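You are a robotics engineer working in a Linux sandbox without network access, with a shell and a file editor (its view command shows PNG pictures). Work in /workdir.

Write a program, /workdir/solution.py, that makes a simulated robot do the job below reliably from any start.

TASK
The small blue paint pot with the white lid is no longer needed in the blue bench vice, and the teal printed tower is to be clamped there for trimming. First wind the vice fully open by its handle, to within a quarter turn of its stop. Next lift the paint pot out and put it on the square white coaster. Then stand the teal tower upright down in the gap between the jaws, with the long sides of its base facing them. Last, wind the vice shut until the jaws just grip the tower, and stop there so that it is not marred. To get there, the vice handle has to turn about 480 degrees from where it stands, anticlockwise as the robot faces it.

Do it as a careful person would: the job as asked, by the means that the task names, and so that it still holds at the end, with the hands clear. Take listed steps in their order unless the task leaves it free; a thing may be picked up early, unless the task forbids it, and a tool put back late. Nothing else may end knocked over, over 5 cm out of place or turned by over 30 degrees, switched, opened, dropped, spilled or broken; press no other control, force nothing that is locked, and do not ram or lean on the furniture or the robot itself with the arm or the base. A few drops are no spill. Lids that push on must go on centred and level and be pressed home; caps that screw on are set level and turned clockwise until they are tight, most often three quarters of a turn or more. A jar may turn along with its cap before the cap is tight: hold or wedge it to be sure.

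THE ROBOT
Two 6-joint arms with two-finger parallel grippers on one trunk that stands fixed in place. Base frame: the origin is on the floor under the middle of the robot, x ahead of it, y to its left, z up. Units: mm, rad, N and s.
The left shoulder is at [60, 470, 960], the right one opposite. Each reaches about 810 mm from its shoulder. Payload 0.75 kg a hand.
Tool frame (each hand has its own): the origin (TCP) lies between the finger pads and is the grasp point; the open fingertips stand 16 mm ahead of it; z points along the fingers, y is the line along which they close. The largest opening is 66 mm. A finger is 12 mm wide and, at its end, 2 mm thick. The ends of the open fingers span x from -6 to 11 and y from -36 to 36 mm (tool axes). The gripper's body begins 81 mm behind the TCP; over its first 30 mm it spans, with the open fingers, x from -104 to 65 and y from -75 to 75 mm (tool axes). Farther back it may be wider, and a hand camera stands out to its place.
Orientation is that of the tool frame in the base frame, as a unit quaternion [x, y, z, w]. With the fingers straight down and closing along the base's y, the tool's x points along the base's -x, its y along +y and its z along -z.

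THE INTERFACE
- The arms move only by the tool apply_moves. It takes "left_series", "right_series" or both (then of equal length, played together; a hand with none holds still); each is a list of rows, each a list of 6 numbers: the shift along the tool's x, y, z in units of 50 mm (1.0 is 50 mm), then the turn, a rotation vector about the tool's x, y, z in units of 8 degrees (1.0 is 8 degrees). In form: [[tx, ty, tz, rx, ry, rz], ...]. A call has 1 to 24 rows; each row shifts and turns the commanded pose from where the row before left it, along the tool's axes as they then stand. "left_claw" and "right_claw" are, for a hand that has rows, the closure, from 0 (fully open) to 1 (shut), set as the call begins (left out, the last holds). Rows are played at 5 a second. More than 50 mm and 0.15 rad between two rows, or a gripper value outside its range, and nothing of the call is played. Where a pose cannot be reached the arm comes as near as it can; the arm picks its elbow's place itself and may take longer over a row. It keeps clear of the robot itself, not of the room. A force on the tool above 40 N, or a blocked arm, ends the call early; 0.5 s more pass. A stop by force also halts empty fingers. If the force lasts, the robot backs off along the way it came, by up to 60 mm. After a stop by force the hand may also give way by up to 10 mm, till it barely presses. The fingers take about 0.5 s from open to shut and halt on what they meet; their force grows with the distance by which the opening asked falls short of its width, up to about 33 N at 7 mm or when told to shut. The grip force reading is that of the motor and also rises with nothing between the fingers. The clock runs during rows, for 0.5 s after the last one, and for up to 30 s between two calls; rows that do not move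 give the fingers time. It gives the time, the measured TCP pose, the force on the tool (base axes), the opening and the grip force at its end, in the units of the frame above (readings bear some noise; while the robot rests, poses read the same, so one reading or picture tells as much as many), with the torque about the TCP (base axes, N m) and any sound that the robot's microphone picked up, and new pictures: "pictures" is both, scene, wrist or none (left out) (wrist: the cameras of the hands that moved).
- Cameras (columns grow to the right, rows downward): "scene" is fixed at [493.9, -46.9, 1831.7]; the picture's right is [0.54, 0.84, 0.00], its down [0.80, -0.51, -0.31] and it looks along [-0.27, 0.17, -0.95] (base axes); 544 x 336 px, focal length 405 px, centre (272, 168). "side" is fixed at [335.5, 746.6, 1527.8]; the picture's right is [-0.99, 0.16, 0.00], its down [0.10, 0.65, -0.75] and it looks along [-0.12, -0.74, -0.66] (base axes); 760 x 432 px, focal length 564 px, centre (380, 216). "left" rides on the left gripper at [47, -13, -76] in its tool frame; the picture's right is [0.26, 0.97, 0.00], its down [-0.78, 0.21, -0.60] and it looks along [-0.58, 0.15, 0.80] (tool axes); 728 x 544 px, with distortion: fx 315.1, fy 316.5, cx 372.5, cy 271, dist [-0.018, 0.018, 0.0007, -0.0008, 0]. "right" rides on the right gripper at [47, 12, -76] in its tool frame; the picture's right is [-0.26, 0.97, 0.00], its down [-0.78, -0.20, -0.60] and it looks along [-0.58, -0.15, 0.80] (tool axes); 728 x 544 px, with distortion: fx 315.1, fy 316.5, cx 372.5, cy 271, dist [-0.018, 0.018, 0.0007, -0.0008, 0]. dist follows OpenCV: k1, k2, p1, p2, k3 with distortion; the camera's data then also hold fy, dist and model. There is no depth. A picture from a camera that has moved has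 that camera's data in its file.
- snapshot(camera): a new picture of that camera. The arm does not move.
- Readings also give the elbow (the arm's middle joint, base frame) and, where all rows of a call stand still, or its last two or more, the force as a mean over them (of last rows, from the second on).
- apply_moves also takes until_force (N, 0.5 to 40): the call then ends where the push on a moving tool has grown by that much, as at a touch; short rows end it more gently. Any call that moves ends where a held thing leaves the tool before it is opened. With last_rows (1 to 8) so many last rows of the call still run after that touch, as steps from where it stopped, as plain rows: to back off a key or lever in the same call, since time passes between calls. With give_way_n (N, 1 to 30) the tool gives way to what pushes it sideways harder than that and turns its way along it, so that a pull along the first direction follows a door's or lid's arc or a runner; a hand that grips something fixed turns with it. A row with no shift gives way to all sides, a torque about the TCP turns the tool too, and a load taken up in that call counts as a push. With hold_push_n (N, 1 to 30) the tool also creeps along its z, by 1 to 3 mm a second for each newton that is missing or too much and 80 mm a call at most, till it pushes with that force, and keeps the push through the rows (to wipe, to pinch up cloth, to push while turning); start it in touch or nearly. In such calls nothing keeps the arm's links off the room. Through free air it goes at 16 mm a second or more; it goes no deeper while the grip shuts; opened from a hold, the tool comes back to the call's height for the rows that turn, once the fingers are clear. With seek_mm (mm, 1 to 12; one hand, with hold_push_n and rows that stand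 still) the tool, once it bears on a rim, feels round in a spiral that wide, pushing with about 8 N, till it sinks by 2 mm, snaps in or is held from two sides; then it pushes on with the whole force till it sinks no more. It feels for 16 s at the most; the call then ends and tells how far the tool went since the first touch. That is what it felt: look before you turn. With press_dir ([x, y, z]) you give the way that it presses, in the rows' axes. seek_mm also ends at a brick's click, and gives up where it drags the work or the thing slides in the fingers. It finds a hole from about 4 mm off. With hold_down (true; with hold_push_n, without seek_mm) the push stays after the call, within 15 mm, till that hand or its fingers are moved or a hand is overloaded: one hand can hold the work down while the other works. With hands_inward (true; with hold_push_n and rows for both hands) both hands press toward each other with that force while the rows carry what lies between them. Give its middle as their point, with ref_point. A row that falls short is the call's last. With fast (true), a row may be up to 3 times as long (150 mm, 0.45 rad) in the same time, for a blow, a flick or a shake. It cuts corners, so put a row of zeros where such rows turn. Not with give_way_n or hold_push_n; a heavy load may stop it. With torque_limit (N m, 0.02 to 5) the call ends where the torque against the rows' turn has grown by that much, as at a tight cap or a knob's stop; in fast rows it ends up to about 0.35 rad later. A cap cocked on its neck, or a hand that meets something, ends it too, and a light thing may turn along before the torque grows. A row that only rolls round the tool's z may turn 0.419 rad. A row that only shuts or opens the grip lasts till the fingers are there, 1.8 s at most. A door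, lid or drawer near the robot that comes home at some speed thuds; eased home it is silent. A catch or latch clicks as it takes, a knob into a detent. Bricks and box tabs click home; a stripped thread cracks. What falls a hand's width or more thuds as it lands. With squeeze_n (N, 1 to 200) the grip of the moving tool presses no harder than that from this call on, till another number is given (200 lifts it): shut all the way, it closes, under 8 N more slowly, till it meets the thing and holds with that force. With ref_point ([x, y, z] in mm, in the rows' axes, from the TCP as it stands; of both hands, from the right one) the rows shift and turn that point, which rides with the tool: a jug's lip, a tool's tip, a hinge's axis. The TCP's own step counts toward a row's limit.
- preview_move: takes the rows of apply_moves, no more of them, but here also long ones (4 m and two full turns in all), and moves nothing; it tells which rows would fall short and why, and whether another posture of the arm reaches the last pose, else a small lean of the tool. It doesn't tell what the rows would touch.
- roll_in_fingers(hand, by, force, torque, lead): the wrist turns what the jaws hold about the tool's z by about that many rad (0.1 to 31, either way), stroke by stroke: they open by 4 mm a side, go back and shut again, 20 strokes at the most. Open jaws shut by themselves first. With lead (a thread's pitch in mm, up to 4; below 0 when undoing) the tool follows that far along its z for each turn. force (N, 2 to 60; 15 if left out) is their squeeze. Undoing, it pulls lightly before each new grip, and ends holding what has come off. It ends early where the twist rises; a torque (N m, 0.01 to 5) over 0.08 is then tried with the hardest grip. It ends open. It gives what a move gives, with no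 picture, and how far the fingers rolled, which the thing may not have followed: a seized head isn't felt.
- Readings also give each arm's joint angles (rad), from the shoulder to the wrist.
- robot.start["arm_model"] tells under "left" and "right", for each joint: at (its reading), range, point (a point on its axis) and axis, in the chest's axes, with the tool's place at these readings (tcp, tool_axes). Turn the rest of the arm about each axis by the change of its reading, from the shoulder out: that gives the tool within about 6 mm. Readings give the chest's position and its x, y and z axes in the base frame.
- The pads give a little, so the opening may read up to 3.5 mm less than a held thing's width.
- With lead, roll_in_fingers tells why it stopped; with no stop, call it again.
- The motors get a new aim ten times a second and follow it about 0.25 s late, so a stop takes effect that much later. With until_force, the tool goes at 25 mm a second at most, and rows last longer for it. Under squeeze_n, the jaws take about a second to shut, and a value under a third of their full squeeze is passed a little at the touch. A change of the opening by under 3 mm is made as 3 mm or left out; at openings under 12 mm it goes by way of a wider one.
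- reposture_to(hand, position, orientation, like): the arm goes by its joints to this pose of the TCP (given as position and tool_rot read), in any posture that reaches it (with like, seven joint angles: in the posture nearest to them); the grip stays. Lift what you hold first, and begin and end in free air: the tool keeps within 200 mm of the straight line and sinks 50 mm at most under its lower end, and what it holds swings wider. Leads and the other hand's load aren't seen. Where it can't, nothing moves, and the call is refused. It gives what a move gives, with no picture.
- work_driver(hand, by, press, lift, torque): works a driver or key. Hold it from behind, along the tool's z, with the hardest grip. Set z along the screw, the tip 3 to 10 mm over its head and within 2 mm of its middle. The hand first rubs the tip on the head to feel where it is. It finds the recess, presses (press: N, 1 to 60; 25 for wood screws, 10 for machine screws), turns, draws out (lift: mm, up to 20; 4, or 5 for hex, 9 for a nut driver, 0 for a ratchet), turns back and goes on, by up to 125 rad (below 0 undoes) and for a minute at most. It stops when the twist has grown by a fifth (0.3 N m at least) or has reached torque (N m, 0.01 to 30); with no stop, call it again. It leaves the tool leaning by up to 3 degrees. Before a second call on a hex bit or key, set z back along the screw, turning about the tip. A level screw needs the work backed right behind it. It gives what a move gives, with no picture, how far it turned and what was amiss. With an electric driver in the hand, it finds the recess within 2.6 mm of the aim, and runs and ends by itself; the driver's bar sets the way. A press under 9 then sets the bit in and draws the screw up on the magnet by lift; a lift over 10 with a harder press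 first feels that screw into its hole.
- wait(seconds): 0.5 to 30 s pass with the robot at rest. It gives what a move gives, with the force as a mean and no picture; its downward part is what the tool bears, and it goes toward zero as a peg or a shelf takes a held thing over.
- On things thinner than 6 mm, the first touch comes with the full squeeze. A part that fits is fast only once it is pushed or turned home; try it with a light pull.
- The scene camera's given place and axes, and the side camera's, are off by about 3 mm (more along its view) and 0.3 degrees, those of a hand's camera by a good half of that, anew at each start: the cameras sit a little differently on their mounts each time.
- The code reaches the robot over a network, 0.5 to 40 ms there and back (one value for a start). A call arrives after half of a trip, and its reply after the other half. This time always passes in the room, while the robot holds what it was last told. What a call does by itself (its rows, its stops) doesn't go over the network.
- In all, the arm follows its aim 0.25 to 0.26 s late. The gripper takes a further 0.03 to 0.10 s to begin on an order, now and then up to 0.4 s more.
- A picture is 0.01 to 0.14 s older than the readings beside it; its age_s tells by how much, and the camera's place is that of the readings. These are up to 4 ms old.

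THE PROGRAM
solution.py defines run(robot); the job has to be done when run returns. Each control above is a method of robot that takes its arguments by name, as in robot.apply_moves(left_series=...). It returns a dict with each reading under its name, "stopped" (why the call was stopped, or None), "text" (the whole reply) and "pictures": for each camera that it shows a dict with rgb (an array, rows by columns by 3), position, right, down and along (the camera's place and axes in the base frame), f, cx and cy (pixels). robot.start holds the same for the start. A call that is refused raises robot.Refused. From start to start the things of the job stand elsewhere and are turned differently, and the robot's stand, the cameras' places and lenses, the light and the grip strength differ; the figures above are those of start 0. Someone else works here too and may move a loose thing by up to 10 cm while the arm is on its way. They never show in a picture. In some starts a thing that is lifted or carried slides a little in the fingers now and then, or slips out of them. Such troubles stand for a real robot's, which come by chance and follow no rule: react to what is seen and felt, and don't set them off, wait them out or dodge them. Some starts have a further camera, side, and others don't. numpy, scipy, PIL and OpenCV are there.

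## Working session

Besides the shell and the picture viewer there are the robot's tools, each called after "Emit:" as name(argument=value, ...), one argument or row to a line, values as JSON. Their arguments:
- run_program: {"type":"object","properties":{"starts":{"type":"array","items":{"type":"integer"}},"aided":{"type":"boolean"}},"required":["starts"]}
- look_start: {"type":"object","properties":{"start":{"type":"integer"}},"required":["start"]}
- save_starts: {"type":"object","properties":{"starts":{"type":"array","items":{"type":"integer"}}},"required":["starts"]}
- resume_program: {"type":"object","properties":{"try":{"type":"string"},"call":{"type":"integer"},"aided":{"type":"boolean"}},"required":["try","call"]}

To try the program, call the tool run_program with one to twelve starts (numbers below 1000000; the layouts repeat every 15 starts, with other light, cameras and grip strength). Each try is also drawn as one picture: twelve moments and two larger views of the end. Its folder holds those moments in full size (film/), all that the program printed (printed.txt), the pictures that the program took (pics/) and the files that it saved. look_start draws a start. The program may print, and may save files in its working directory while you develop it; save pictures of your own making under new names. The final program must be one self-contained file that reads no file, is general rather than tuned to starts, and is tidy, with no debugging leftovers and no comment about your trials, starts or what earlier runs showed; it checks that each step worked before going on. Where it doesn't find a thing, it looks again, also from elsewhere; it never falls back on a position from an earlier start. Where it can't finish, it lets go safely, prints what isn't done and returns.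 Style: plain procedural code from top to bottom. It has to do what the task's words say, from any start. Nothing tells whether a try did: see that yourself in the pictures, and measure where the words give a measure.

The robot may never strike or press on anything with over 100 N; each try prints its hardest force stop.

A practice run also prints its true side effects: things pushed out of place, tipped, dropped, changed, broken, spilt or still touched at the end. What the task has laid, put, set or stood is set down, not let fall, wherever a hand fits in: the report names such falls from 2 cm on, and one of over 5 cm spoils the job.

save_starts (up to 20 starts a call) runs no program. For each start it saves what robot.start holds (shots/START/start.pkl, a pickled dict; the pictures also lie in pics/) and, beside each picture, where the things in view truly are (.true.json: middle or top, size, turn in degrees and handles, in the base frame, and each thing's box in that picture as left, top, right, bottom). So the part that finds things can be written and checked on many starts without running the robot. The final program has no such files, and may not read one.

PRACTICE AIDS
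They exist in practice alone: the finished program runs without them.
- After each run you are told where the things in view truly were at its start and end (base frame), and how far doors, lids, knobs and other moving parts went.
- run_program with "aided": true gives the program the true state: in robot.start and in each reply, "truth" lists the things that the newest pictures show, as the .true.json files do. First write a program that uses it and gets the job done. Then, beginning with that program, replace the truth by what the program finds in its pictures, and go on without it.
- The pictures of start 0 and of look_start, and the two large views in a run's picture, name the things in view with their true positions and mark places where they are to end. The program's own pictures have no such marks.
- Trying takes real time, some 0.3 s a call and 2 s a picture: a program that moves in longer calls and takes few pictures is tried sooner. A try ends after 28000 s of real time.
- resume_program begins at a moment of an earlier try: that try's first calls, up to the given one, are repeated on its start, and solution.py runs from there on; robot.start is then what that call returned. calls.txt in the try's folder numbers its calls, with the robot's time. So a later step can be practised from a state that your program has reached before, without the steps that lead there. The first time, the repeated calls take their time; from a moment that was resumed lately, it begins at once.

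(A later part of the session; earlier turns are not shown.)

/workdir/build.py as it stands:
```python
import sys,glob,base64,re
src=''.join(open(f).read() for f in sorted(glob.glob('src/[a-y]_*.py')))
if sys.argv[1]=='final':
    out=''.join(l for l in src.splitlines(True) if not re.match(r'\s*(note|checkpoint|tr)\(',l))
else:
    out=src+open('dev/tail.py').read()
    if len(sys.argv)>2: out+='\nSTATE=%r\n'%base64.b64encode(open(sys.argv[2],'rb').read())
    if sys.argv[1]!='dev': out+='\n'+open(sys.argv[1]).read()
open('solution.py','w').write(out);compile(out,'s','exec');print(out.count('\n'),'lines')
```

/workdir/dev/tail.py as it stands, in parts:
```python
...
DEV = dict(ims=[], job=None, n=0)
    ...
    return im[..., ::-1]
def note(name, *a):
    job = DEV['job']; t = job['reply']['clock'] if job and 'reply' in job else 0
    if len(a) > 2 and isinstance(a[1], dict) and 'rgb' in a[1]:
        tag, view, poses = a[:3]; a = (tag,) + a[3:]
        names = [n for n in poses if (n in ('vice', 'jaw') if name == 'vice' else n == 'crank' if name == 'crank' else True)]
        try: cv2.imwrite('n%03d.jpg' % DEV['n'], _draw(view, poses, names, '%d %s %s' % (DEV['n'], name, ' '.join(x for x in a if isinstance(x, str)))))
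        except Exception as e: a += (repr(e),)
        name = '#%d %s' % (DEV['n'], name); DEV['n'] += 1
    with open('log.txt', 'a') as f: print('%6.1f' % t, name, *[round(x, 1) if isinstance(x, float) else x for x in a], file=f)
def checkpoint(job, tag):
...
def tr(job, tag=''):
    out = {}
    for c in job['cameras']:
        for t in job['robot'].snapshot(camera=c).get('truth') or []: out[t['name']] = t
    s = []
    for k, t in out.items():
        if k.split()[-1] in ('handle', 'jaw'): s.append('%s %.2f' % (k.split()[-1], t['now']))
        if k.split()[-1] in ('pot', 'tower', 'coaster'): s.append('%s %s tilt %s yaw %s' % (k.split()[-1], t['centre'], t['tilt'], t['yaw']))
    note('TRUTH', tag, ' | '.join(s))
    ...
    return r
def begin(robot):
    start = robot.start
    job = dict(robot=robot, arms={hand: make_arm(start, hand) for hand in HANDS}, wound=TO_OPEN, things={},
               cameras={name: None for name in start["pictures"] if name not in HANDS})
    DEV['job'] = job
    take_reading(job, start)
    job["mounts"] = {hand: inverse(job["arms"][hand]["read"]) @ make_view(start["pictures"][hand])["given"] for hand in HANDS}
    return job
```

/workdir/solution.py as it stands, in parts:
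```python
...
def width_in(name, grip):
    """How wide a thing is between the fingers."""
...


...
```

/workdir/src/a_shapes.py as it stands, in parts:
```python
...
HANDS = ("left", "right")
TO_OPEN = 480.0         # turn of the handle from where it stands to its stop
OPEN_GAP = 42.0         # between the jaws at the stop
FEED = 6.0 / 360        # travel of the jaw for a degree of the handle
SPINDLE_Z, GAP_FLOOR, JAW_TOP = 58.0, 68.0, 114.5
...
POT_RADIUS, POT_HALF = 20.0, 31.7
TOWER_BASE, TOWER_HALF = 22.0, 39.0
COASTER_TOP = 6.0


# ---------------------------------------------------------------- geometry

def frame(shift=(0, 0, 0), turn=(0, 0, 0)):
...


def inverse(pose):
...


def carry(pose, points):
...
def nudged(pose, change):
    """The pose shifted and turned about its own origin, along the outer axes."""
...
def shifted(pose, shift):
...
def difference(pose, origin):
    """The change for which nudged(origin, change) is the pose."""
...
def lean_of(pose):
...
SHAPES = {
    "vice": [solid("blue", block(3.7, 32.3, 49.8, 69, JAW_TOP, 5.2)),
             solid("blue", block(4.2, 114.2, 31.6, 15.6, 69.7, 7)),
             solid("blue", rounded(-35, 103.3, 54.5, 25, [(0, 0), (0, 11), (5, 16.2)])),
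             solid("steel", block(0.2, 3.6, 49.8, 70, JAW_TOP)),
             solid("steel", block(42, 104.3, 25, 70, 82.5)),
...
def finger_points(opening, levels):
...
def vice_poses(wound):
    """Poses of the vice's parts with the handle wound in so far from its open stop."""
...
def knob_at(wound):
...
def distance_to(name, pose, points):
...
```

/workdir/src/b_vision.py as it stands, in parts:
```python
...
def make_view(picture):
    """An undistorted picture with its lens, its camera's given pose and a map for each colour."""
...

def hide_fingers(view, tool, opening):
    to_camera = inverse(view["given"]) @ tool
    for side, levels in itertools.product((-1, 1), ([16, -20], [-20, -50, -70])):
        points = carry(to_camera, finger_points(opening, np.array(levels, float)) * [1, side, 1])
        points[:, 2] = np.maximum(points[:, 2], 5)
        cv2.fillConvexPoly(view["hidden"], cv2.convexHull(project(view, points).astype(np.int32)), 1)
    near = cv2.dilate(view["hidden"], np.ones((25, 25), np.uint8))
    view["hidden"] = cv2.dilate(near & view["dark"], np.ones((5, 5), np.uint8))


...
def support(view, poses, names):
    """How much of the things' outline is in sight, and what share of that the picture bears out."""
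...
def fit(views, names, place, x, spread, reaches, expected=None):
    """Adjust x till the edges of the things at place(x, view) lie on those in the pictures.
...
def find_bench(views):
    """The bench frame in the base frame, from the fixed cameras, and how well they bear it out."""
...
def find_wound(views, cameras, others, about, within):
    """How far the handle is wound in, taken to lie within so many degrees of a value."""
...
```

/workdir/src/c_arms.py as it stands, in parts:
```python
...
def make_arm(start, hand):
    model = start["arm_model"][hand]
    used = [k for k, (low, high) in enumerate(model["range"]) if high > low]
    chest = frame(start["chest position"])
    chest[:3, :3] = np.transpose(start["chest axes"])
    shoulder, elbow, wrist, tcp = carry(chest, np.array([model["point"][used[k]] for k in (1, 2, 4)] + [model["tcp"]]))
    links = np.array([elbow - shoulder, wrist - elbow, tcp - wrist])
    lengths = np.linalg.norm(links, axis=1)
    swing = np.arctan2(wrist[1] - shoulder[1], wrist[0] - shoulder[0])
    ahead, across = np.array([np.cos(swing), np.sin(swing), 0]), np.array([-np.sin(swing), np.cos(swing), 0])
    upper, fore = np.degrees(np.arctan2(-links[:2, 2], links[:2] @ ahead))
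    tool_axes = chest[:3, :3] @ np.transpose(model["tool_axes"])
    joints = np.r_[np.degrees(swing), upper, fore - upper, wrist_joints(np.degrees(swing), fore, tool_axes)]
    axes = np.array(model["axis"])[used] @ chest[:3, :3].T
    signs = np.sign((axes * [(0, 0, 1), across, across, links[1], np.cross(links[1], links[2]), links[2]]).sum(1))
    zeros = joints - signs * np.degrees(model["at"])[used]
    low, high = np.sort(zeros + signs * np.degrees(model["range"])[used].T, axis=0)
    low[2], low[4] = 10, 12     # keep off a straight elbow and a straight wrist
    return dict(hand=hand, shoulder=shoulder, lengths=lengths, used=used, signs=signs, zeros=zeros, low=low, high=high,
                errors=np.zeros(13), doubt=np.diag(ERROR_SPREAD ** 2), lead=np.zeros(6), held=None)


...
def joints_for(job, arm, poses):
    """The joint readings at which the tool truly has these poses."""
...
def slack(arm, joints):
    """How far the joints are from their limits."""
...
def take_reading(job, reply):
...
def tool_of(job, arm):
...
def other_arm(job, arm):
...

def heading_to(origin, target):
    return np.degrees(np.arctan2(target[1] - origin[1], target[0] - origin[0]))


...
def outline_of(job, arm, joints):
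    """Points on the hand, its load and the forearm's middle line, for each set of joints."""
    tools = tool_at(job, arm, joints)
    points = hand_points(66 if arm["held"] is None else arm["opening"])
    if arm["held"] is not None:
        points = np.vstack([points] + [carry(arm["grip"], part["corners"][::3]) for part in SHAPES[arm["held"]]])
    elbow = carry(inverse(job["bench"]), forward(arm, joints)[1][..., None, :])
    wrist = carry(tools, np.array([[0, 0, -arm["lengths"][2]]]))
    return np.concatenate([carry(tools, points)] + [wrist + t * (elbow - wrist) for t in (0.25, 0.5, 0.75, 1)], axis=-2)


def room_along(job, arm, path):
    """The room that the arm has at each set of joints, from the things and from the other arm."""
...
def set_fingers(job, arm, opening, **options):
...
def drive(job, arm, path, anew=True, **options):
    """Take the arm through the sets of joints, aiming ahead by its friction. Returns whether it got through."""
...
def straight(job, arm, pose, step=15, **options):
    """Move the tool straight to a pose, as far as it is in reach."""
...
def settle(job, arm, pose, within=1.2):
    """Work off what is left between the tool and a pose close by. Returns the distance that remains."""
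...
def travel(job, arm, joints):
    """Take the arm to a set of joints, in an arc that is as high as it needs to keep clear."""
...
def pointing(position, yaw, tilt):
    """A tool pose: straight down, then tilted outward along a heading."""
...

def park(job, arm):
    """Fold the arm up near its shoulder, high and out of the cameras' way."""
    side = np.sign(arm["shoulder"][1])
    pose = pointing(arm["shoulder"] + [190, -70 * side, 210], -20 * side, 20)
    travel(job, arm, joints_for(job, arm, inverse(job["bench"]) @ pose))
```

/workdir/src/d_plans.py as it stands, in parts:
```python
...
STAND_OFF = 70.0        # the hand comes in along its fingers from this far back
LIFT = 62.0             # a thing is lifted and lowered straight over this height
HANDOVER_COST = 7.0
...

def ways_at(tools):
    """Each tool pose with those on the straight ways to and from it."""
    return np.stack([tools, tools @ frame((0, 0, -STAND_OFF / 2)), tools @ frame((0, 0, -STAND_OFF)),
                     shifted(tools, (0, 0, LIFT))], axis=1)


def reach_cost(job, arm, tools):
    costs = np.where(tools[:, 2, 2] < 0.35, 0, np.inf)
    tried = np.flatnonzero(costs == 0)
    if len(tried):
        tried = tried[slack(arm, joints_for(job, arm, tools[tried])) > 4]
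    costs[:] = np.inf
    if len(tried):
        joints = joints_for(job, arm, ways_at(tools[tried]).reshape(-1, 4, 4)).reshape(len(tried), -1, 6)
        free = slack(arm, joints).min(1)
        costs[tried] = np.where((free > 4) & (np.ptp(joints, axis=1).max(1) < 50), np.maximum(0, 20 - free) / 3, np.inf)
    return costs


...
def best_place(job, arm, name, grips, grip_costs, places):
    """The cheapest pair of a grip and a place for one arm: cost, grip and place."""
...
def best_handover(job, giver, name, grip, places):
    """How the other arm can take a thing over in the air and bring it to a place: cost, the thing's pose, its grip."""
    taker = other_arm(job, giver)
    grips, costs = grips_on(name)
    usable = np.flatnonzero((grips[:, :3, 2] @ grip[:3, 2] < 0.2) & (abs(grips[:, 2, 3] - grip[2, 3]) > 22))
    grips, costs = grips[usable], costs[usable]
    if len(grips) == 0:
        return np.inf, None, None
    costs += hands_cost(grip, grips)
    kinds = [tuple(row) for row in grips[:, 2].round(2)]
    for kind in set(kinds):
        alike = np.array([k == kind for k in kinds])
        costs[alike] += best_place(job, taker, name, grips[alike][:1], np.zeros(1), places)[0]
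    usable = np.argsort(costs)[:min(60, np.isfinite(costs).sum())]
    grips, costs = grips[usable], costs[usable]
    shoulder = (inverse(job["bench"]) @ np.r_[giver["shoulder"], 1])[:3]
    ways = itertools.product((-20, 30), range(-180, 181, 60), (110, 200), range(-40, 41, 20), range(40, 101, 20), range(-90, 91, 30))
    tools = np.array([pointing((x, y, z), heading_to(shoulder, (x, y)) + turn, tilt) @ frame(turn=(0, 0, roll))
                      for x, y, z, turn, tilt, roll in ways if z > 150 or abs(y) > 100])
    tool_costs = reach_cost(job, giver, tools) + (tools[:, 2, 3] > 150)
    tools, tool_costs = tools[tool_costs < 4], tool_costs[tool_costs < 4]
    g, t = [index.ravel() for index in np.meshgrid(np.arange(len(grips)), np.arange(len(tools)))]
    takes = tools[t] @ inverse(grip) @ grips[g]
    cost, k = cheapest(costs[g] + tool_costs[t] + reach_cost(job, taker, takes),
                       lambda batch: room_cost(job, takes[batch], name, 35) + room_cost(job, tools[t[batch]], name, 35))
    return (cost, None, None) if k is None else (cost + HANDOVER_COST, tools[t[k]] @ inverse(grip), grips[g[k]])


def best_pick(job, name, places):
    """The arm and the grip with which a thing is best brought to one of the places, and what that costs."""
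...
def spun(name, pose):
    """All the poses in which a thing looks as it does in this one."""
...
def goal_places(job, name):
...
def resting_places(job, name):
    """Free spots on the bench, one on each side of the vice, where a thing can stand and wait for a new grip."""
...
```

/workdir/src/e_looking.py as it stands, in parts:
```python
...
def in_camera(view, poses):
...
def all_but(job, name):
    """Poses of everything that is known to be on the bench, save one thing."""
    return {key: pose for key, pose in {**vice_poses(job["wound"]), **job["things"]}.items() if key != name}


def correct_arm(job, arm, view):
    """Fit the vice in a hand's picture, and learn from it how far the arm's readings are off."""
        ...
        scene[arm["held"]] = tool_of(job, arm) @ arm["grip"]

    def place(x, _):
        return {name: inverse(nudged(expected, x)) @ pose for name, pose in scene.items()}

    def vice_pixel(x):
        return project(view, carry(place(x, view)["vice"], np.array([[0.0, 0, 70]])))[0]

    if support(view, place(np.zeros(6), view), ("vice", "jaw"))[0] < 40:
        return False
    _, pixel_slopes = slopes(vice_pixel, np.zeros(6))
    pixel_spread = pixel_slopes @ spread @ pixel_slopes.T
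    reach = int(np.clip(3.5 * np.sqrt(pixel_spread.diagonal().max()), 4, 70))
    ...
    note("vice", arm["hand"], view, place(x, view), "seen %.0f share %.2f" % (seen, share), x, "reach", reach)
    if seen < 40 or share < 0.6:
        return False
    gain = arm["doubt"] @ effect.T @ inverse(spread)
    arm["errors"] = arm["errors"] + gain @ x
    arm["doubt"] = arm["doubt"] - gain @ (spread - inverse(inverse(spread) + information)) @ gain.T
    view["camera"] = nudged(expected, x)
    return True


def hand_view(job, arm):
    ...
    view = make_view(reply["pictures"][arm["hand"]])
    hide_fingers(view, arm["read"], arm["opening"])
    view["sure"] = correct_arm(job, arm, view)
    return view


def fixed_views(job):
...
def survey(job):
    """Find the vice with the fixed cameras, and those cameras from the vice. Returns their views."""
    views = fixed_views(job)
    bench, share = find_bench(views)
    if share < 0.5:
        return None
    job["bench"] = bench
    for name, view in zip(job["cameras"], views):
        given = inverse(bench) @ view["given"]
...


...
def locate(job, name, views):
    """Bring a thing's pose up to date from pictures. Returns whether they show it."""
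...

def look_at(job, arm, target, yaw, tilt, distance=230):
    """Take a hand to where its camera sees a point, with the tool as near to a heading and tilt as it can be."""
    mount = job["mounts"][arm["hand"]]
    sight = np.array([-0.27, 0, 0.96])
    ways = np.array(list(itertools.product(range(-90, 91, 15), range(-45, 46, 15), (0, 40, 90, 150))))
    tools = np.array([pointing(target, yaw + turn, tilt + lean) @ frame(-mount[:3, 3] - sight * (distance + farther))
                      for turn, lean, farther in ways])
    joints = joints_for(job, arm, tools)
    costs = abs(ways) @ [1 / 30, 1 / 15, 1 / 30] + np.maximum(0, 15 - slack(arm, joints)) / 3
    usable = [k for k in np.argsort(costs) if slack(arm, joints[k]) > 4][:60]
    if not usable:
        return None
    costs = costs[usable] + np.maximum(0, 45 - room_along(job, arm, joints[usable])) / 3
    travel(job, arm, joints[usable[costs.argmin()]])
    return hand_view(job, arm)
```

```bash
cd /workdir && python3 - <<'EOF'
s=open('src/d_plans.py').read()
s=s.replace('''    kinds = [tuple(row) for row in grips[:, 2].round(2)]
''','''    kinds = [(*other[2].round(2), round(width_in(name, inverse(other)) / 20)) for other in grips]
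''')
s=s.replace('''def ways_at(tools):''','''def width_in(name, pose):
    """How wide a thing is between the fingers when it has this pose in the tool's frame."""
    return np.ptp(carry(pose, SHAPES[name][0]["corners"])[:, 1])


def ways_at(tools):''')
s=s.replace('''    shoulder = (inverse(job["bench"]) @ np.r_[giver["shoulder"], 1])[:3]
''','')
s=s.replace("heading_to(shoulder, (x, y))","heading_to(job, giver, (x, y))")
s=s.replace('''    costs = np.where(tools[:, 2, 2] < 0.35, 0, np.inf)
    tried = np.flatnonzero(costs == 0)
    if len(tried):
        tried = tried[slack(arm, joints_for(job, arm, tools[tried])) > 4]
    costs[:] = np.inf
    if len(tried):''','''    costs = np.full(len(tools), np.inf)
    tried = np.flatnonzero(tools[:, 2, 2] < 0.35)
    if len(tried):
        tried = tried[slack(arm, joints_for(job, arm, tools[tried])) > 4]
    if len(tried):''')
open('src/d_plans.py','w').write(s)

s=open('src/c_arms.py').read()
s=s.replace('''def heading_to(origin, target):
    return np.degrees(np.arctan2(target[1] - origin[1], target[0] - origin[0]))
''','''def shoulder_of(job, arm):
    return (inverse(job["bench"]) @ np.r_[arm["shoulder"], 1])[:3]


def heading_to(job, arm, target):
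    x, y = target[:2] - shoulder_of(job, arm)[:2]
    return np.degrees(np.arctan2(y, x))
''')
s=s.replace('''lead=np.zeros(6), held=None)''','''sights=0, lead=np.zeros(6), held=None)''')
s=s.replace('''def park(job, arm):
    """Fold the arm up near its shoulder, high and out of the cameras' way."""
    side = np.sign(arm["shoulder"][1])
    pose = pointing(arm["shoulder"] + [190, -70 * side, 210], -20 * side, 20)
    travel(job, arm, joints_for(job, arm, inverse(job["bench"]) @ pose))
''','''def park(job, arm, inward=20):
    """Fold the arm up near its shoulder, high and out of the cameras' way."""
    heading = -inward * np.sign(arm["shoulder"][1])
    pose = frame(arm["shoulder"], (0, 0, heading)) @ pointing((202, 0, 210), 0, 20)
    joints = joints_for(job, arm, inverse(job["bench"]) @ pose)
    for _ in range(3):
        if abs(joints - arm["joints"]).max() > 8:
            travel(job, arm, joints)
''')
open('src/c_arms.py','w').write(s)

s=open('src/b_vision.py').read()
s=s.replace('''def hide_fingers(view, tool, opening):
    to_camera = inverse(view["given"]) @ tool
    for side, levels in itertools.product((-1, 1), ([16, -20], [-20, -50, -70])):
        points = carry(to_camera, finger_points(opening, np.array(levels, float)) * [1, side, 1])
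        points[:, 2] = np.maximum(points[:, 2], 5)
''','''def hide_fingers(view, hands):
    """Mark what the fingers hide; each hand is given by its pose in the camera's frame and its opening."""
    for (tool, opening), side, levels in itertools.product(hands, (-1, 1), ([16, -20], [-20, -50, -70])):
        points = carry(tool, finger_points(opening, np.array(levels, float)) * [1, side, 1])
        points[:, 2] = np.maximum(points[:, 2], 5)
''')
open('src/b_vision.py','w').write(s)

s=open('src/e_looking.py').read()
s=s.replace('''    """Poses of everything that is known to be on the bench, save one thing."""
    return {key: pose for key, pose in {**vice_poses(job["wound"]), **job["things"]}.items() if key != name}
''','''    """Poses of everything that is known to be on the bench or in a hand, save one thing."""
    held = {arm["held"]: tool_of(job, arm) @ arm["grip"] for arm in job["arms"].values() if arm["held"]}
    return {key: pose for key, pose in {**vice_poses(job["wound"]), **job["things"], **held}.items() if key != name}
''')
s=s.replace('''    if arm["held"] is not None:
        scene[arm["held"]] = tool_of(job, arm) @ arm["grip"]

    def place(x, _):''','''
    def place(x, _):''')
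s=s.replace('''    if support(view, place(np.zeros(6), view), ("vice", "jaw"))[0] < 40:
        return False
''','''    if support(view, place(np.zeros(6), view), ("vice", "jaw"))[0] < 40:
        return
''')
s=s.replace('''    if seen < 40 or share < 0.6:
        return False
''','''    if seen < 40 or share < 0.6:
        return
''')
s=s.replace('''    view["camera"] = nudged(expected, x)
    return True
''','''    arm["sights"] += 1
    view["camera"] = nudged(expected, x)
''')
s=s.replace('''    hide_fingers(view, arm["read"], arm["opening"])
    view["sure"] = correct_arm(job, arm, view)
    return view
''','''    own, other = inverse(view["given"]) @ arm["read"], other_arm(job, arm)
    beside = inverse(tool_of(job, arm)) @ tool_of(job, other)
    near = np.linalg.norm(beside[:3, 3]) < 200
    hide_fingers(view, [(own, arm["opening"])] + [(own @ beside, other["opening"])] * int(near))
    correct_arm(job, arm, view)
    return view
''')
s=s.replace('''    """Find the vice with the fixed cameras, and those cameras from the vice. Returns their views."""
    views = fixed_views(job)
    bench, share = find_bench(views)
    if share < 0.5:
        return None
''','''    """Find the vice with the fixed cameras, and those cameras from the vice. Returns their views, if it is found."""
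    views = fixed_views(job)
    bench, share = find_bench(views)
    note("survey", share, None if bench is None else difference(bench, np.eye(4)))
    if share < 0.5:
        return []
''')
s=s[:s.index('def look_at(')]+'''def look_at(job, arm, target, yaw, tilt, distance=230):
    """Take a hand to where its camera sees a point, with the tool as near to a heading and tilt as it can be."""
    mount = job["mounts"][arm["hand"]]
    sight = np.array([-0.27, 0, 0.96])
    ways = np.array(list(itertools.product(range(-90, 91, 15), range(-45, 46, 15), (0, 40, 90, 150, 220))))
    tools = np.array([pointing(target, yaw + turn, tilt + lean) @ frame(-mount[:3, 3] - sight * (distance + farther))
                      for turn, lean, farther in ways])
    joints = joints_for(job, arm, tools)
    costs = abs(ways) @ [1 / 30, 1 / 15, 1 / 30] + np.maximum(0, 15 - slack(arm, joints)) / 3
    usable = [k for k in np.argsort(costs) if slack(arm, joints[k]) > 4][:60]
    if usable:
        costs = costs[usable] + np.maximum(0, 45 - room_along(job, arm, joints[usable])) / 3
        travel(job, arm, joints[usable[costs.argmin()]])
    return hand_view(job, arm)


def calibrate(job, arm):
    """Let a hand look at the vice from several sides till its readings are corrected. Returns whether they are."""
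    park(job, other_arm(job, arm))
    inward = heading_to(job, arm, np.zeros(2))
    for target, yaw, tilt, distance in (((-10, 0, 70), inward, 20, 230), ((-70, 0, 60), 0, 45, 230),
                                        ((0, 0, 70), inward, 50, 300), ((0, 0, 70), inward / 2, 30, 260)):
        if arm["sights"] < 2:
            look_at(job, arm, target, yaw, tilt, distance)
    return arm["sights"] >= 2


def look_closely(job, name, spot):
    """Look for a thing with the hand that is nearer to a spot. Returns whether it is seen."""
    arm = min(job["arms"].values(), key=lambda arm: np.linalg.norm(shoulder_of(job, arm) - spot))
    park(job, other_arm(job, arm))
    return locate(job, name, [look_at(job, arm, spot, heading_to(job, arm, spot), 25)])


def find(job, name):
    """Find a thing: where it was, then with the fixed cameras, then with the hands all along the bench."""
    if name in job["things"] and look_closely(job, name, job["things"][name][:3, 3]):
        return True
    for arm in job["arms"].values():
        park(job, arm)
    if locate(job, name, fixed_views(job)):
        look_closely(job, name, job["things"][name][:3, 3])
        return True
    spots = [(-20, 0, 80)] + [(x, y, 20) for y in (120, 260, -120, -260) for x in (20, 170)]
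    return any(look_closely(job, name, np.array(spot)) for spot in spots)
'''
open('src/e_looking.py','w').write(s)

s=open('src/a_shapes.py').read()
s=s.replace("TOWER_BASE, TOWER_HALF = 22.0, 39.0","TOWER_BASE, TOWER_THICK, TOWER_HALF = 22.0, 13.6, 39.0")
open('src/a_shapes.py','w').write(s)
EOF
cat > src/f_crank.py <<'EOF'


# ---------------------------------------------------------------- the handle
# The knob is held lightly, so that it can roll in the fingers and so that they give way where the handle stops.

def at_knob(wound, way=0):
    """The tool's pose for holding the knob: the fingers cross it at a slant, their tips clear of the crank.

    While it winds one way or the other, the tool keeps a little outside the knob's circle and leads it downward.
    """
    x, y, z = knob_at(wound)
    lead = 5 * max(0, way * np.cos(np.radians(wound - 35 * way)))
    return pointing((x - 6, y * (1 + 0.05 * abs(way)), max(z - 1 - lead, -1)), 0, 45)


def crank_arm(job):
    circle = np.array([at_knob(wound) for wound in range(0, 360, 30)])
    return max(job["arms"].values(), key=lambda arm: min(slack(arm, joints_for(job, arm, circle)).min(), 25)
               - abs(shoulder_of(job, arm)[1]) / 50)


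def read_handle(job, views, within):
    """Bring the handle's turn up to date from pictures. Returns whether they show it."""
    wound, backing = find_wound(views, [view["camera"] for view in views], job["things"], job["wound"], within)
    note("crank", "", views[0], in_camera(views[0], vice_poses(wound)), "wound %.1f backing %.0f" % (wound, backing))
    if backing > 25:
        job["wound"] = wound
    return backing > 25


def see_handle(job, arm):
    park(job, other_arm(job, arm))
    for yaw, tilt, within in ((0, 45, 75), (heading_to(job, arm, knob_at(0)), 30, 175), (0, 60, 175)):
        if read_handle(job, [look_at(job, arm, (-90, 0, 60), yaw, tilt)], within):
            return True
    return False


def take_knob(job, arm):
    if not travel(job, arm, joints_for(job, arm, at_knob(job["wound"]) @ frame((0, 0, -STAND_OFF)))):
        return False
    read_handle(job, [hand_view(job, arm)], 15)
    straight(job, arm, at_knob(job["wound"]) @ frame((0, 0, -35)), claw=0.3)
    if not straight(job, arm, at_knob(job["wound"]), 8) or settle(job, arm, at_knob(job["wound"])) > 8:
        return False
    set_fingers(job, arm, 0, squeeze_n=10)
    set_fingers(job, arm, 0, squeeze_n=5)
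    note("knob", arm["opening"], difference(tool_of(job, arm), at_knob(job["wound"])))
    return 8 < arm["opening"] < 22


def turn_knob(job, arm, to):
    """Wind with the knob in the fingers. Returns whether the knob came along all the way."""
    way = np.sign(to - job["wound"])
    while (to - job["wound"]) * way > 0.1:
        end = job["wound"] + np.clip(to - job["wound"], -60, 60)
        turns = np.linspace(job["wound"], end, int(np.ceil(abs(end - job["wound"]) / 10)) + 1)[1:]
        through = drive(job, arm, joints_for(job, arm, np.array([at_knob(wound, way) for wound in turns])), anew=False)
        _, y, z = tool_of(job, arm)[:3, 3] - [0, 0, SPINDLE_Z - 6]
        behind = (end - np.degrees(np.arctan2(-z, -y)) + 180) % 360 - 180
        note("turn", "%.0f behind %.1f r %.1f" % (end, behind, np.hypot(y, z)), arm["opening"], job["reply"][arm["hand"] + "_force"], DEV_handle(job))
        job["wound"] = end
        if not through or not 8 < arm["opening"] < 26 or abs(behind) > 30:
            job["wound"] = end - behind
            return False
    return True


def feel_for_grip(job, arm):
    """Wind on in small steps with the lightest hold, till the knob stays behind and pushes the fingers apart."""
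    set_fingers(job, arm, 0, squeeze_n=3)
    least = arm["opening"]
    while job["wound"] < TOUCHING + 70 and arm["opening"] > 8:
        job["wound"] += 2.5
        through = drive(job, arm, joints_for(job, arm, at_knob(job["wound"], 1))[None], anew=False)
        note("feel", job["wound"], arm["opening"], job["reply"][arm["hand"] + "_force"], DEV_handle(job))
        if arm["opening"] > least + 4.5 or not through:
            return through
        least = min(least + 0.4, arm["opening"])
    return False


def let_go_knob(job, arm):
    set_fingers(job, arm, 50)
    straight(job, arm, tool_of(job, arm) @ frame((0, 0, -STAND_OFF)))
    set_fingers(job, arm, 66)
EOF
cat > src/g_carry.py <<'EOF'


# ---------------------------------------------------------------- carrying

def still_holds(job, arm):
    """Whether the hand has its load. If that is gone, the hand opens and rises."""
    if arm["held"] is not None and arm["opening"] < 5:
        note("lost", arm["held"])
        arm["held"] = None
        straight(job, arm, shifted(tool_of(job, arm), (0, 0, 40)), 10)
        set_fingers(job, arm, 66)
    return arm["held"] is not None


def check_grip(job, arm, view):
    """Find from a hand's picture how far its load has slid or swung between the fingers."""
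    name, grip = arm["held"], arm["grip"]
    to_camera = inverse(view["given"]) @ arm["read"] @ frame(-arm["errors"][6:9])
    others = in_camera(view, all_but(job, name))
    fits = []
    for swing in (0, -15, 15, -35, 35):
        def place(x, _):
            return {**others, name: to_camera @ frame(x[:3], x[3:]) @ grip}

        x, _ = fit([view], (name,), place, [0, 0, 0, 0, swing, 0], [8, 1.5, 8, 1.5, 15, 1.5], (24, 16, 10, 7, 5, 3, 2.5))
        seen, share = support(view, place(x, view), (name,))
        fits.append((share * min(1, seen / 40), x))
        note("held", name, view, {name: place(x, view)[name]}, "seen %.0f share %.2f" % (seen, share), x, arm["opening"])
        if fits[-1][0] > 0.75:
            break
    share, x = max(fits, key=lambda f: f[0])
    if share > 0.5:
        arm["grip"] = frame(x[:3], x[3:]) @ grip


def has_moved(pose, before, shift, turn):
    change = difference(pose, before)
    return np.linalg.norm(change[:3]) > shift or np.linalg.norm(change[3:]) > turn


def back_off(job, arm):
    set_fingers(job, arm, 66)
    straight(job, arm, tool_of(job, arm) @ frame((0, 0, -STAND_OFF)), 8)


def take(job, arm, name, grip):
    """Close a hand on a thing, watching it on the way in. Returns whether the hand has it."""
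    planned = job["things"][name]
    if not travel(job, arm, joints_for(job, arm, planned @ grip @ frame((0, 0, -STAND_OFF)))):
        return False
    for back in (30, 0):
        if (not locate(job, name, [hand_view(job, arm)]) or has_moved(job["things"][name], planned, 15, 20)
                or not straight(job, arm, job["things"][name] @ grip @ frame((0, 0, -back)), 8)):
            back_off(job, arm)
            return False
    if settle(job, arm, job["things"][name] @ grip) < 8:
        set_fingers(job, arm, 0, squeeze_n=20)
    note("gripped", name, arm["opening"], difference(tool_of(job, arm), job["things"][name] @ grip))
    if abs(arm["opening"] + 2 - width_in(name, inverse(grip))) > 6:
        back_off(job, arm)
        return False
    arm["held"], arm["grip"] = name, inverse(tool_of(job, arm)) @ job["things"].pop(name)
    arm["grip"][1, 3] = 0
    return True


def pick_up(job, arm, name, grip):
    park(job, other_arm(job, arm))
    if take(job, arm, name, grip):
        straight(job, arm, shifted(tool_of(job, arm), (0, 0, LIFT)), 10)
    if still_holds(job, arm):
        check_grip(job, arm, hand_view(job, arm))


def hand_over(job, giver, meeting, grip):
    name, taker = giver["held"], other_arm(job, giver)
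    through = travel(job, giver, joints_for(job, giver, meeting @ inverse(giver["grip"])))
    if not still_holds(job, giver) or not through:
        return
    check_grip(job, giver, hand_view(job, giver))
    job["things"][name] = tool_of(job, giver) @ giver["grip"]
    if not has_moved(job["things"][name], meeting, 25, 15) and take(job, taker, name, grip):
        giver["held"] = None
        back_off(job, giver)
        park(job, giver)
        if still_holds(job, taker):
            check_grip(job, taker, hand_view(job, taker))
    else:
        del job["things"][name]
        park(job, taker)


def put_down(job, arm, place):
    """Set the load down. The hand keeps it if it slides in the fingers or if the coaster is not where it was."""
    name, planned, coaster = arm["held"], arm["grip"], job["things"].get("coaster")

    def above(height):
        return shifted(place @ inverse(arm["grip"]), (0, 0, height))

    through = travel(job, arm, joints_for(job, arm, above(LIFT)))
    for height in (LIFT, 15):
        through = through and straight(job, arm, above(height), 8) and settle(job, arm, above(height)) < 8
        if not still_holds(job, arm):
            return
        view = hand_view(job, arm)
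        check_grip(job, arm, view)
        if name == "pot" and distance_to("coaster", coaster, place[:3, 3]) < POT_HALF + 3:
            through = through and (locate(job, "coaster", [view]) or locate(job, "coaster", fixed_views(job)) or height < LIFT)
            through = through and not has_moved(job["things"]["coaster"], coaster, 8, 180)
        if not through or has_moved(arm["grip"], planned, 8, 10):
            straight(job, arm, above(LIFT), 8)
            return
    straight(job, arm, above(4), 4)
    settle(job, arm, above(4))
    straight(job, arm, above(-4), 2)
    note("down", difference(tool_of(job, arm) @ arm["grip"], place), job["reply"][arm["hand"] + "_force"])
    job["things"][name], arm["held"] = place, None
    back_off(job, arm)


def deliver(job, name, places_for):
    """Bring a thing that a hand has to one of the places, by way of the other hand where that is better."""
    for _ in range(6):
        arm = next((arm for arm in job["arms"].values() if still_holds(job, arm)), None)
        if arm is None:
            return
        places, grip = places_for(job, name), inverse(arm["grip"])
        cost, _, place = best_place(job, arm, name, grip[None], np.zeros(1), places)
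        handover = best_handover(job, arm, name, grip, places) if cost > HANDOVER_COST + 5 else (np.inf,)
        note("deliver", arm["hand"], cost, handover[0])
        if handover[0] < cost:
            hand_over(job, arm, *handover[1:])
        elif place is not None:
            put_down(job, arm, place)
        else:
            return


def move(job, name):
    """Take a thing to its goal; failing that, stand it where it can be gripped better, or put it back."""
    origin = job["things"][name]
    ways = [goal_places, resting_places, lambda *_: spun(name, origin)]
    for first in range(2):
        cost, arm, grip = best_pick(job, name, ways[first](job, name))
        note("pick", name, first, cost, arm and arm["hand"])
        if grip is not None:
            pick_up(job, arm, name, grip)
            for places_for in ways[first:]:
                deliver(job, name, places_for)
            return
EOF
cat > src/h_job.py <<'EOF'


# ---------------------------------------------------------------- the job

def find_vice(job):
    for inward in (20, -25, 50):
        for arm in job["arms"].values():
            park(job, arm, inward)
        views = survey(job)
        if views:
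            for name in ("pot", "tower", "coaster"):
                locate(job, name, views)
            arm = crank_arm(job)
            return calibrate(job, other_arm(job, arm)) and calibrate(job, arm)
    return False


def open_vice(job):
    arm = crank_arm(job)
    for _ in range(6):
        if not see_handle(job, arm):
            return False
        tr(job)
        if job["wound"] < OPEN_ENOUGH + 20:
            checkpoint(job, "open")
            return True
        if take_knob(job, arm):
            turn_knob(job, arm, OPEN_ENOUGH)
        let_go_knob(job, arm)
    return False


def in_place(job, name):
    pose = job["things"][name]
    x, y, z = pose[:3, 3] - goal_places(job, name)[0][:3, 3]
    note("in place?", name, x, y, z, lean_of(pose), pose[:3, 0])
    if name == "pot":
        return np.hypot(x, y) < 25 and abs(z) < 8 and lean_of(pose) < 12
    return -OPEN_GAP < pose[0, 3] < 0 and abs(y) < 12 and abs(z) < 7 and lean_of(pose) < 7 and abs(pose[0, 0]) > 0.96


def bring(job, name):
    for tries_left in range(6, -1, -1):
        if (name == "pot" and not find(job, "coaster")) or not find(job, name):
            return False
        tr(job)
        if in_place(job, name):
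            checkpoint(job, name)
            return True
        if tries_left:
            move(job, name)
        if any(arm["held"] for arm in job["arms"].values()):
            return False
    return False


def shut_vice(job):
    arm, stops = crank_arm(job), []
    for _ in range(6):
        if not see_handle(job, arm):
            return False
        felt = (take_knob(job, arm) and turn_knob(job, arm, max(job["wound"], TOUCHING - 35))
                and feel_for_grip(job, arm))
        let_go_knob(job, arm)
        if not see_handle(job, arm) or not find(job, "tower"):
            return False
        tr(job)
        if not in_place(job, "tower"):
            if not (open_vice(job) and bring(job, "tower")):
                return False
            continue
        stops.append(job["wound"])
        stuck = len(stops) > 2 and np.ptp(stops[-3:]) < 6 and OPEN_GAP - job["wound"] * FEED < TOWER_BASE + 2
        if stuck or (felt and abs(job["wound"] - TOUCHING) < 20):
            return True
    return False


def clear_hands(job):
    """Lay down what a hand still has, as low as it goes, and take both hands away."""
    for arm in job["arms"].values():
        if arm["held"] is not None:
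            spot = resting_places(job, arm["held"])[-1 if arm["hand"] == "left" else 0][:3, 3]
            tool = pointing(spot + [0, 0, 100], heading_to(job, arm, spot), 30)
            travel(job, arm, joints_for(job, arm, tool))
            lowest = min(carry(tool @ arm["grip"], part["corners"])[:, 2].min() for part in SHAPES[arm["held"]])
            straight(job, arm, shifted(tool, (0, 0, -lowest - 2)), 4)
            arm["held"] = None
        if arm["opening"] < 60:
            back_off(job, arm)
        park(job, arm)


def run(robot):
    start = robot.start
    job = dict(robot=robot, arms={hand: make_arm(start, hand) for hand in HANDS}, wound=TO_OPEN, things={},
               cameras={name: None for name in start["pictures"] if name not in HANDS}, bench=frame((3000, 0, 0)))
    note("job", job)
    take_reading(job, start)
    job["mounts"] = {hand: inverse(job["arms"][hand]["read"]) @ make_view(start["pictures"][hand])["given"] for hand in HANDS}
    steps = [("find the vice", find_vice),
             ("wind the vice open", open_vice),
             ("put the paint pot on the coaster", lambda job: bring(job, "pot")),
             ("stand the tower between the jaws", lambda job: bring(job, "tower")),
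             ("wind the vice shut on the tower", shut_vice),
             ("see that the pot is still on the coaster", lambda job: bring(job, "pot"))]
    try:
        while steps and steps[0][1](job):
            del steps[0]
    except robot.Refused as refusal:
        print("A call was refused:", refusal)
    clear_hands(job)
    print("Not done: " + "; ".join(text for text, _ in steps) if steps else "Done.")
EOF
python3 - <<'EOF'
s=open('src/a_shapes.py').read()
s=s.replace('''COASTER_TOP = 6.0
''','''COASTER_TOP = 6.0
OPEN_ENOUGH = 30.0      # the handle is left this far short of its stop
TOUCHING = (OPEN_GAP - TOWER_THICK) / FEED
''')
open('src/a_shapes.py','w').write(s)
s=open('dev/tail.py').read()
s=s.replace('''def note(name, *a):
''','''def DEV_handle(job):
    return [t['now'] for t in job['reply'].get('truth') or [] if t['name'] == 'vice handle']
def note(name, *a):
    if name == 'job': DEV['job'] = a[0]; return
''')
s=s.replace('''    out = {}
    for c in job['cameras']:
        for t in job['robot'].snapshot(camera=c).get('truth') or []: out[t['name']] = t
''','''    out = {t['name']: t for t in job['reply'].get('truth') or []}
    if not out: return
''')
s=s[:s.index('def begin(')]
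open('dev/tail.py','w').write(s)
EOF
python3 build.py dev
```

```text
1441 lines
```

Emit:
run_program(
  starts=[2],
  aided=true,
)

```text
start 2: the program ran to its end; ended at 1029 s after 479 calls; force stops 0; side effects: none; picture: runs/014_start2/film.png
truly, at the start (base frame, mm): vice handle middle [368.0, -74.0, 907.0], turned to 480.0 degrees (shut 0.0, open 2400.0); settled paint pot middle [490.0, -75.0, 994.0], turned -179.0 degrees; blank coaster middle [530.0, 110.0, 863.0], turned 180.0 degrees; stringy test tower middle [530.0, -290.0, 899.0], turned -90.0 degrees; vice jaw middle [469.0, -80.0, 928.0], slid to 8.0 (shut 0.0, open 40.0); tarnished brass gear middle [500.0, -480.0, 867.0], turned 180.0 degrees; rough wood offcut middle [530.0, 350.0, 877.0], turned 180.0 degrees
truly, at the end (base frame, mm): vice handle middle [388.0, -79.0, 931.0], turned to 1705.9 degrees (shut 0.0, open 2400.0); settled paint pot middle [532.0, 113.0, 897.0], turned -104.0 degrees; blank coaster middle [530.0, 110.0, 863.0], turned 180.0 degrees; stringy test tower middle [489.0, -79.0, 967.0], turned -90.0 degrees; bench vice jaw gap top [475.0, -80.0, 928.0], turned -90.0 degrees; tarnished brass gear middle [500.0, -480.0, 867.0], turned 180.0 degrees; rough wood offcut middle [530.0, 350.0, 877.0], turned 180.0 degrees; marked wood block middle [500.0, 610.0, 874.0], turned -84.0 degrees
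truly, parts that move: vice handle turns from 0 (shut) to 2400 (open) degrees: 480 at the start, 24.8 to 1705.9 on the way, 1705.9 at the end; vice jaw slides from 0 (shut) to 40 (open) mm: 8 at the start, 0.4 to 28.4 on the way, 28.4 at the end; drill bench second drawer slides from 0 (shut) to 340 (open) mm: 0 at the start, 0 to 0 on the way, 0 at the end; polishing tumbler power switch turns from 0 (shut) to 44 (open) degrees: -0 at the start, -0 to -0 on the way, -0 at the end; polishing tumbler timer dial turns from 0 (shut) to 120 (open) degrees: 0 at the start, 0 to 0 on the way, 0 at the end; drill bench third drawer slides from 0 (shut) to 340 (open) mm: 0 at the start, 0 to 0 on the way, 0 at the end; sanding disc turns from 0 (shut) to 360 (open) degrees: -0 at the start, -0 to -0 on the way, -0 at the end; disc sander power switch turns from 0 (shut) to 44 (open) degrees: -0 at the start, -0 to -0 on the way, -0 at the end
Done.
```

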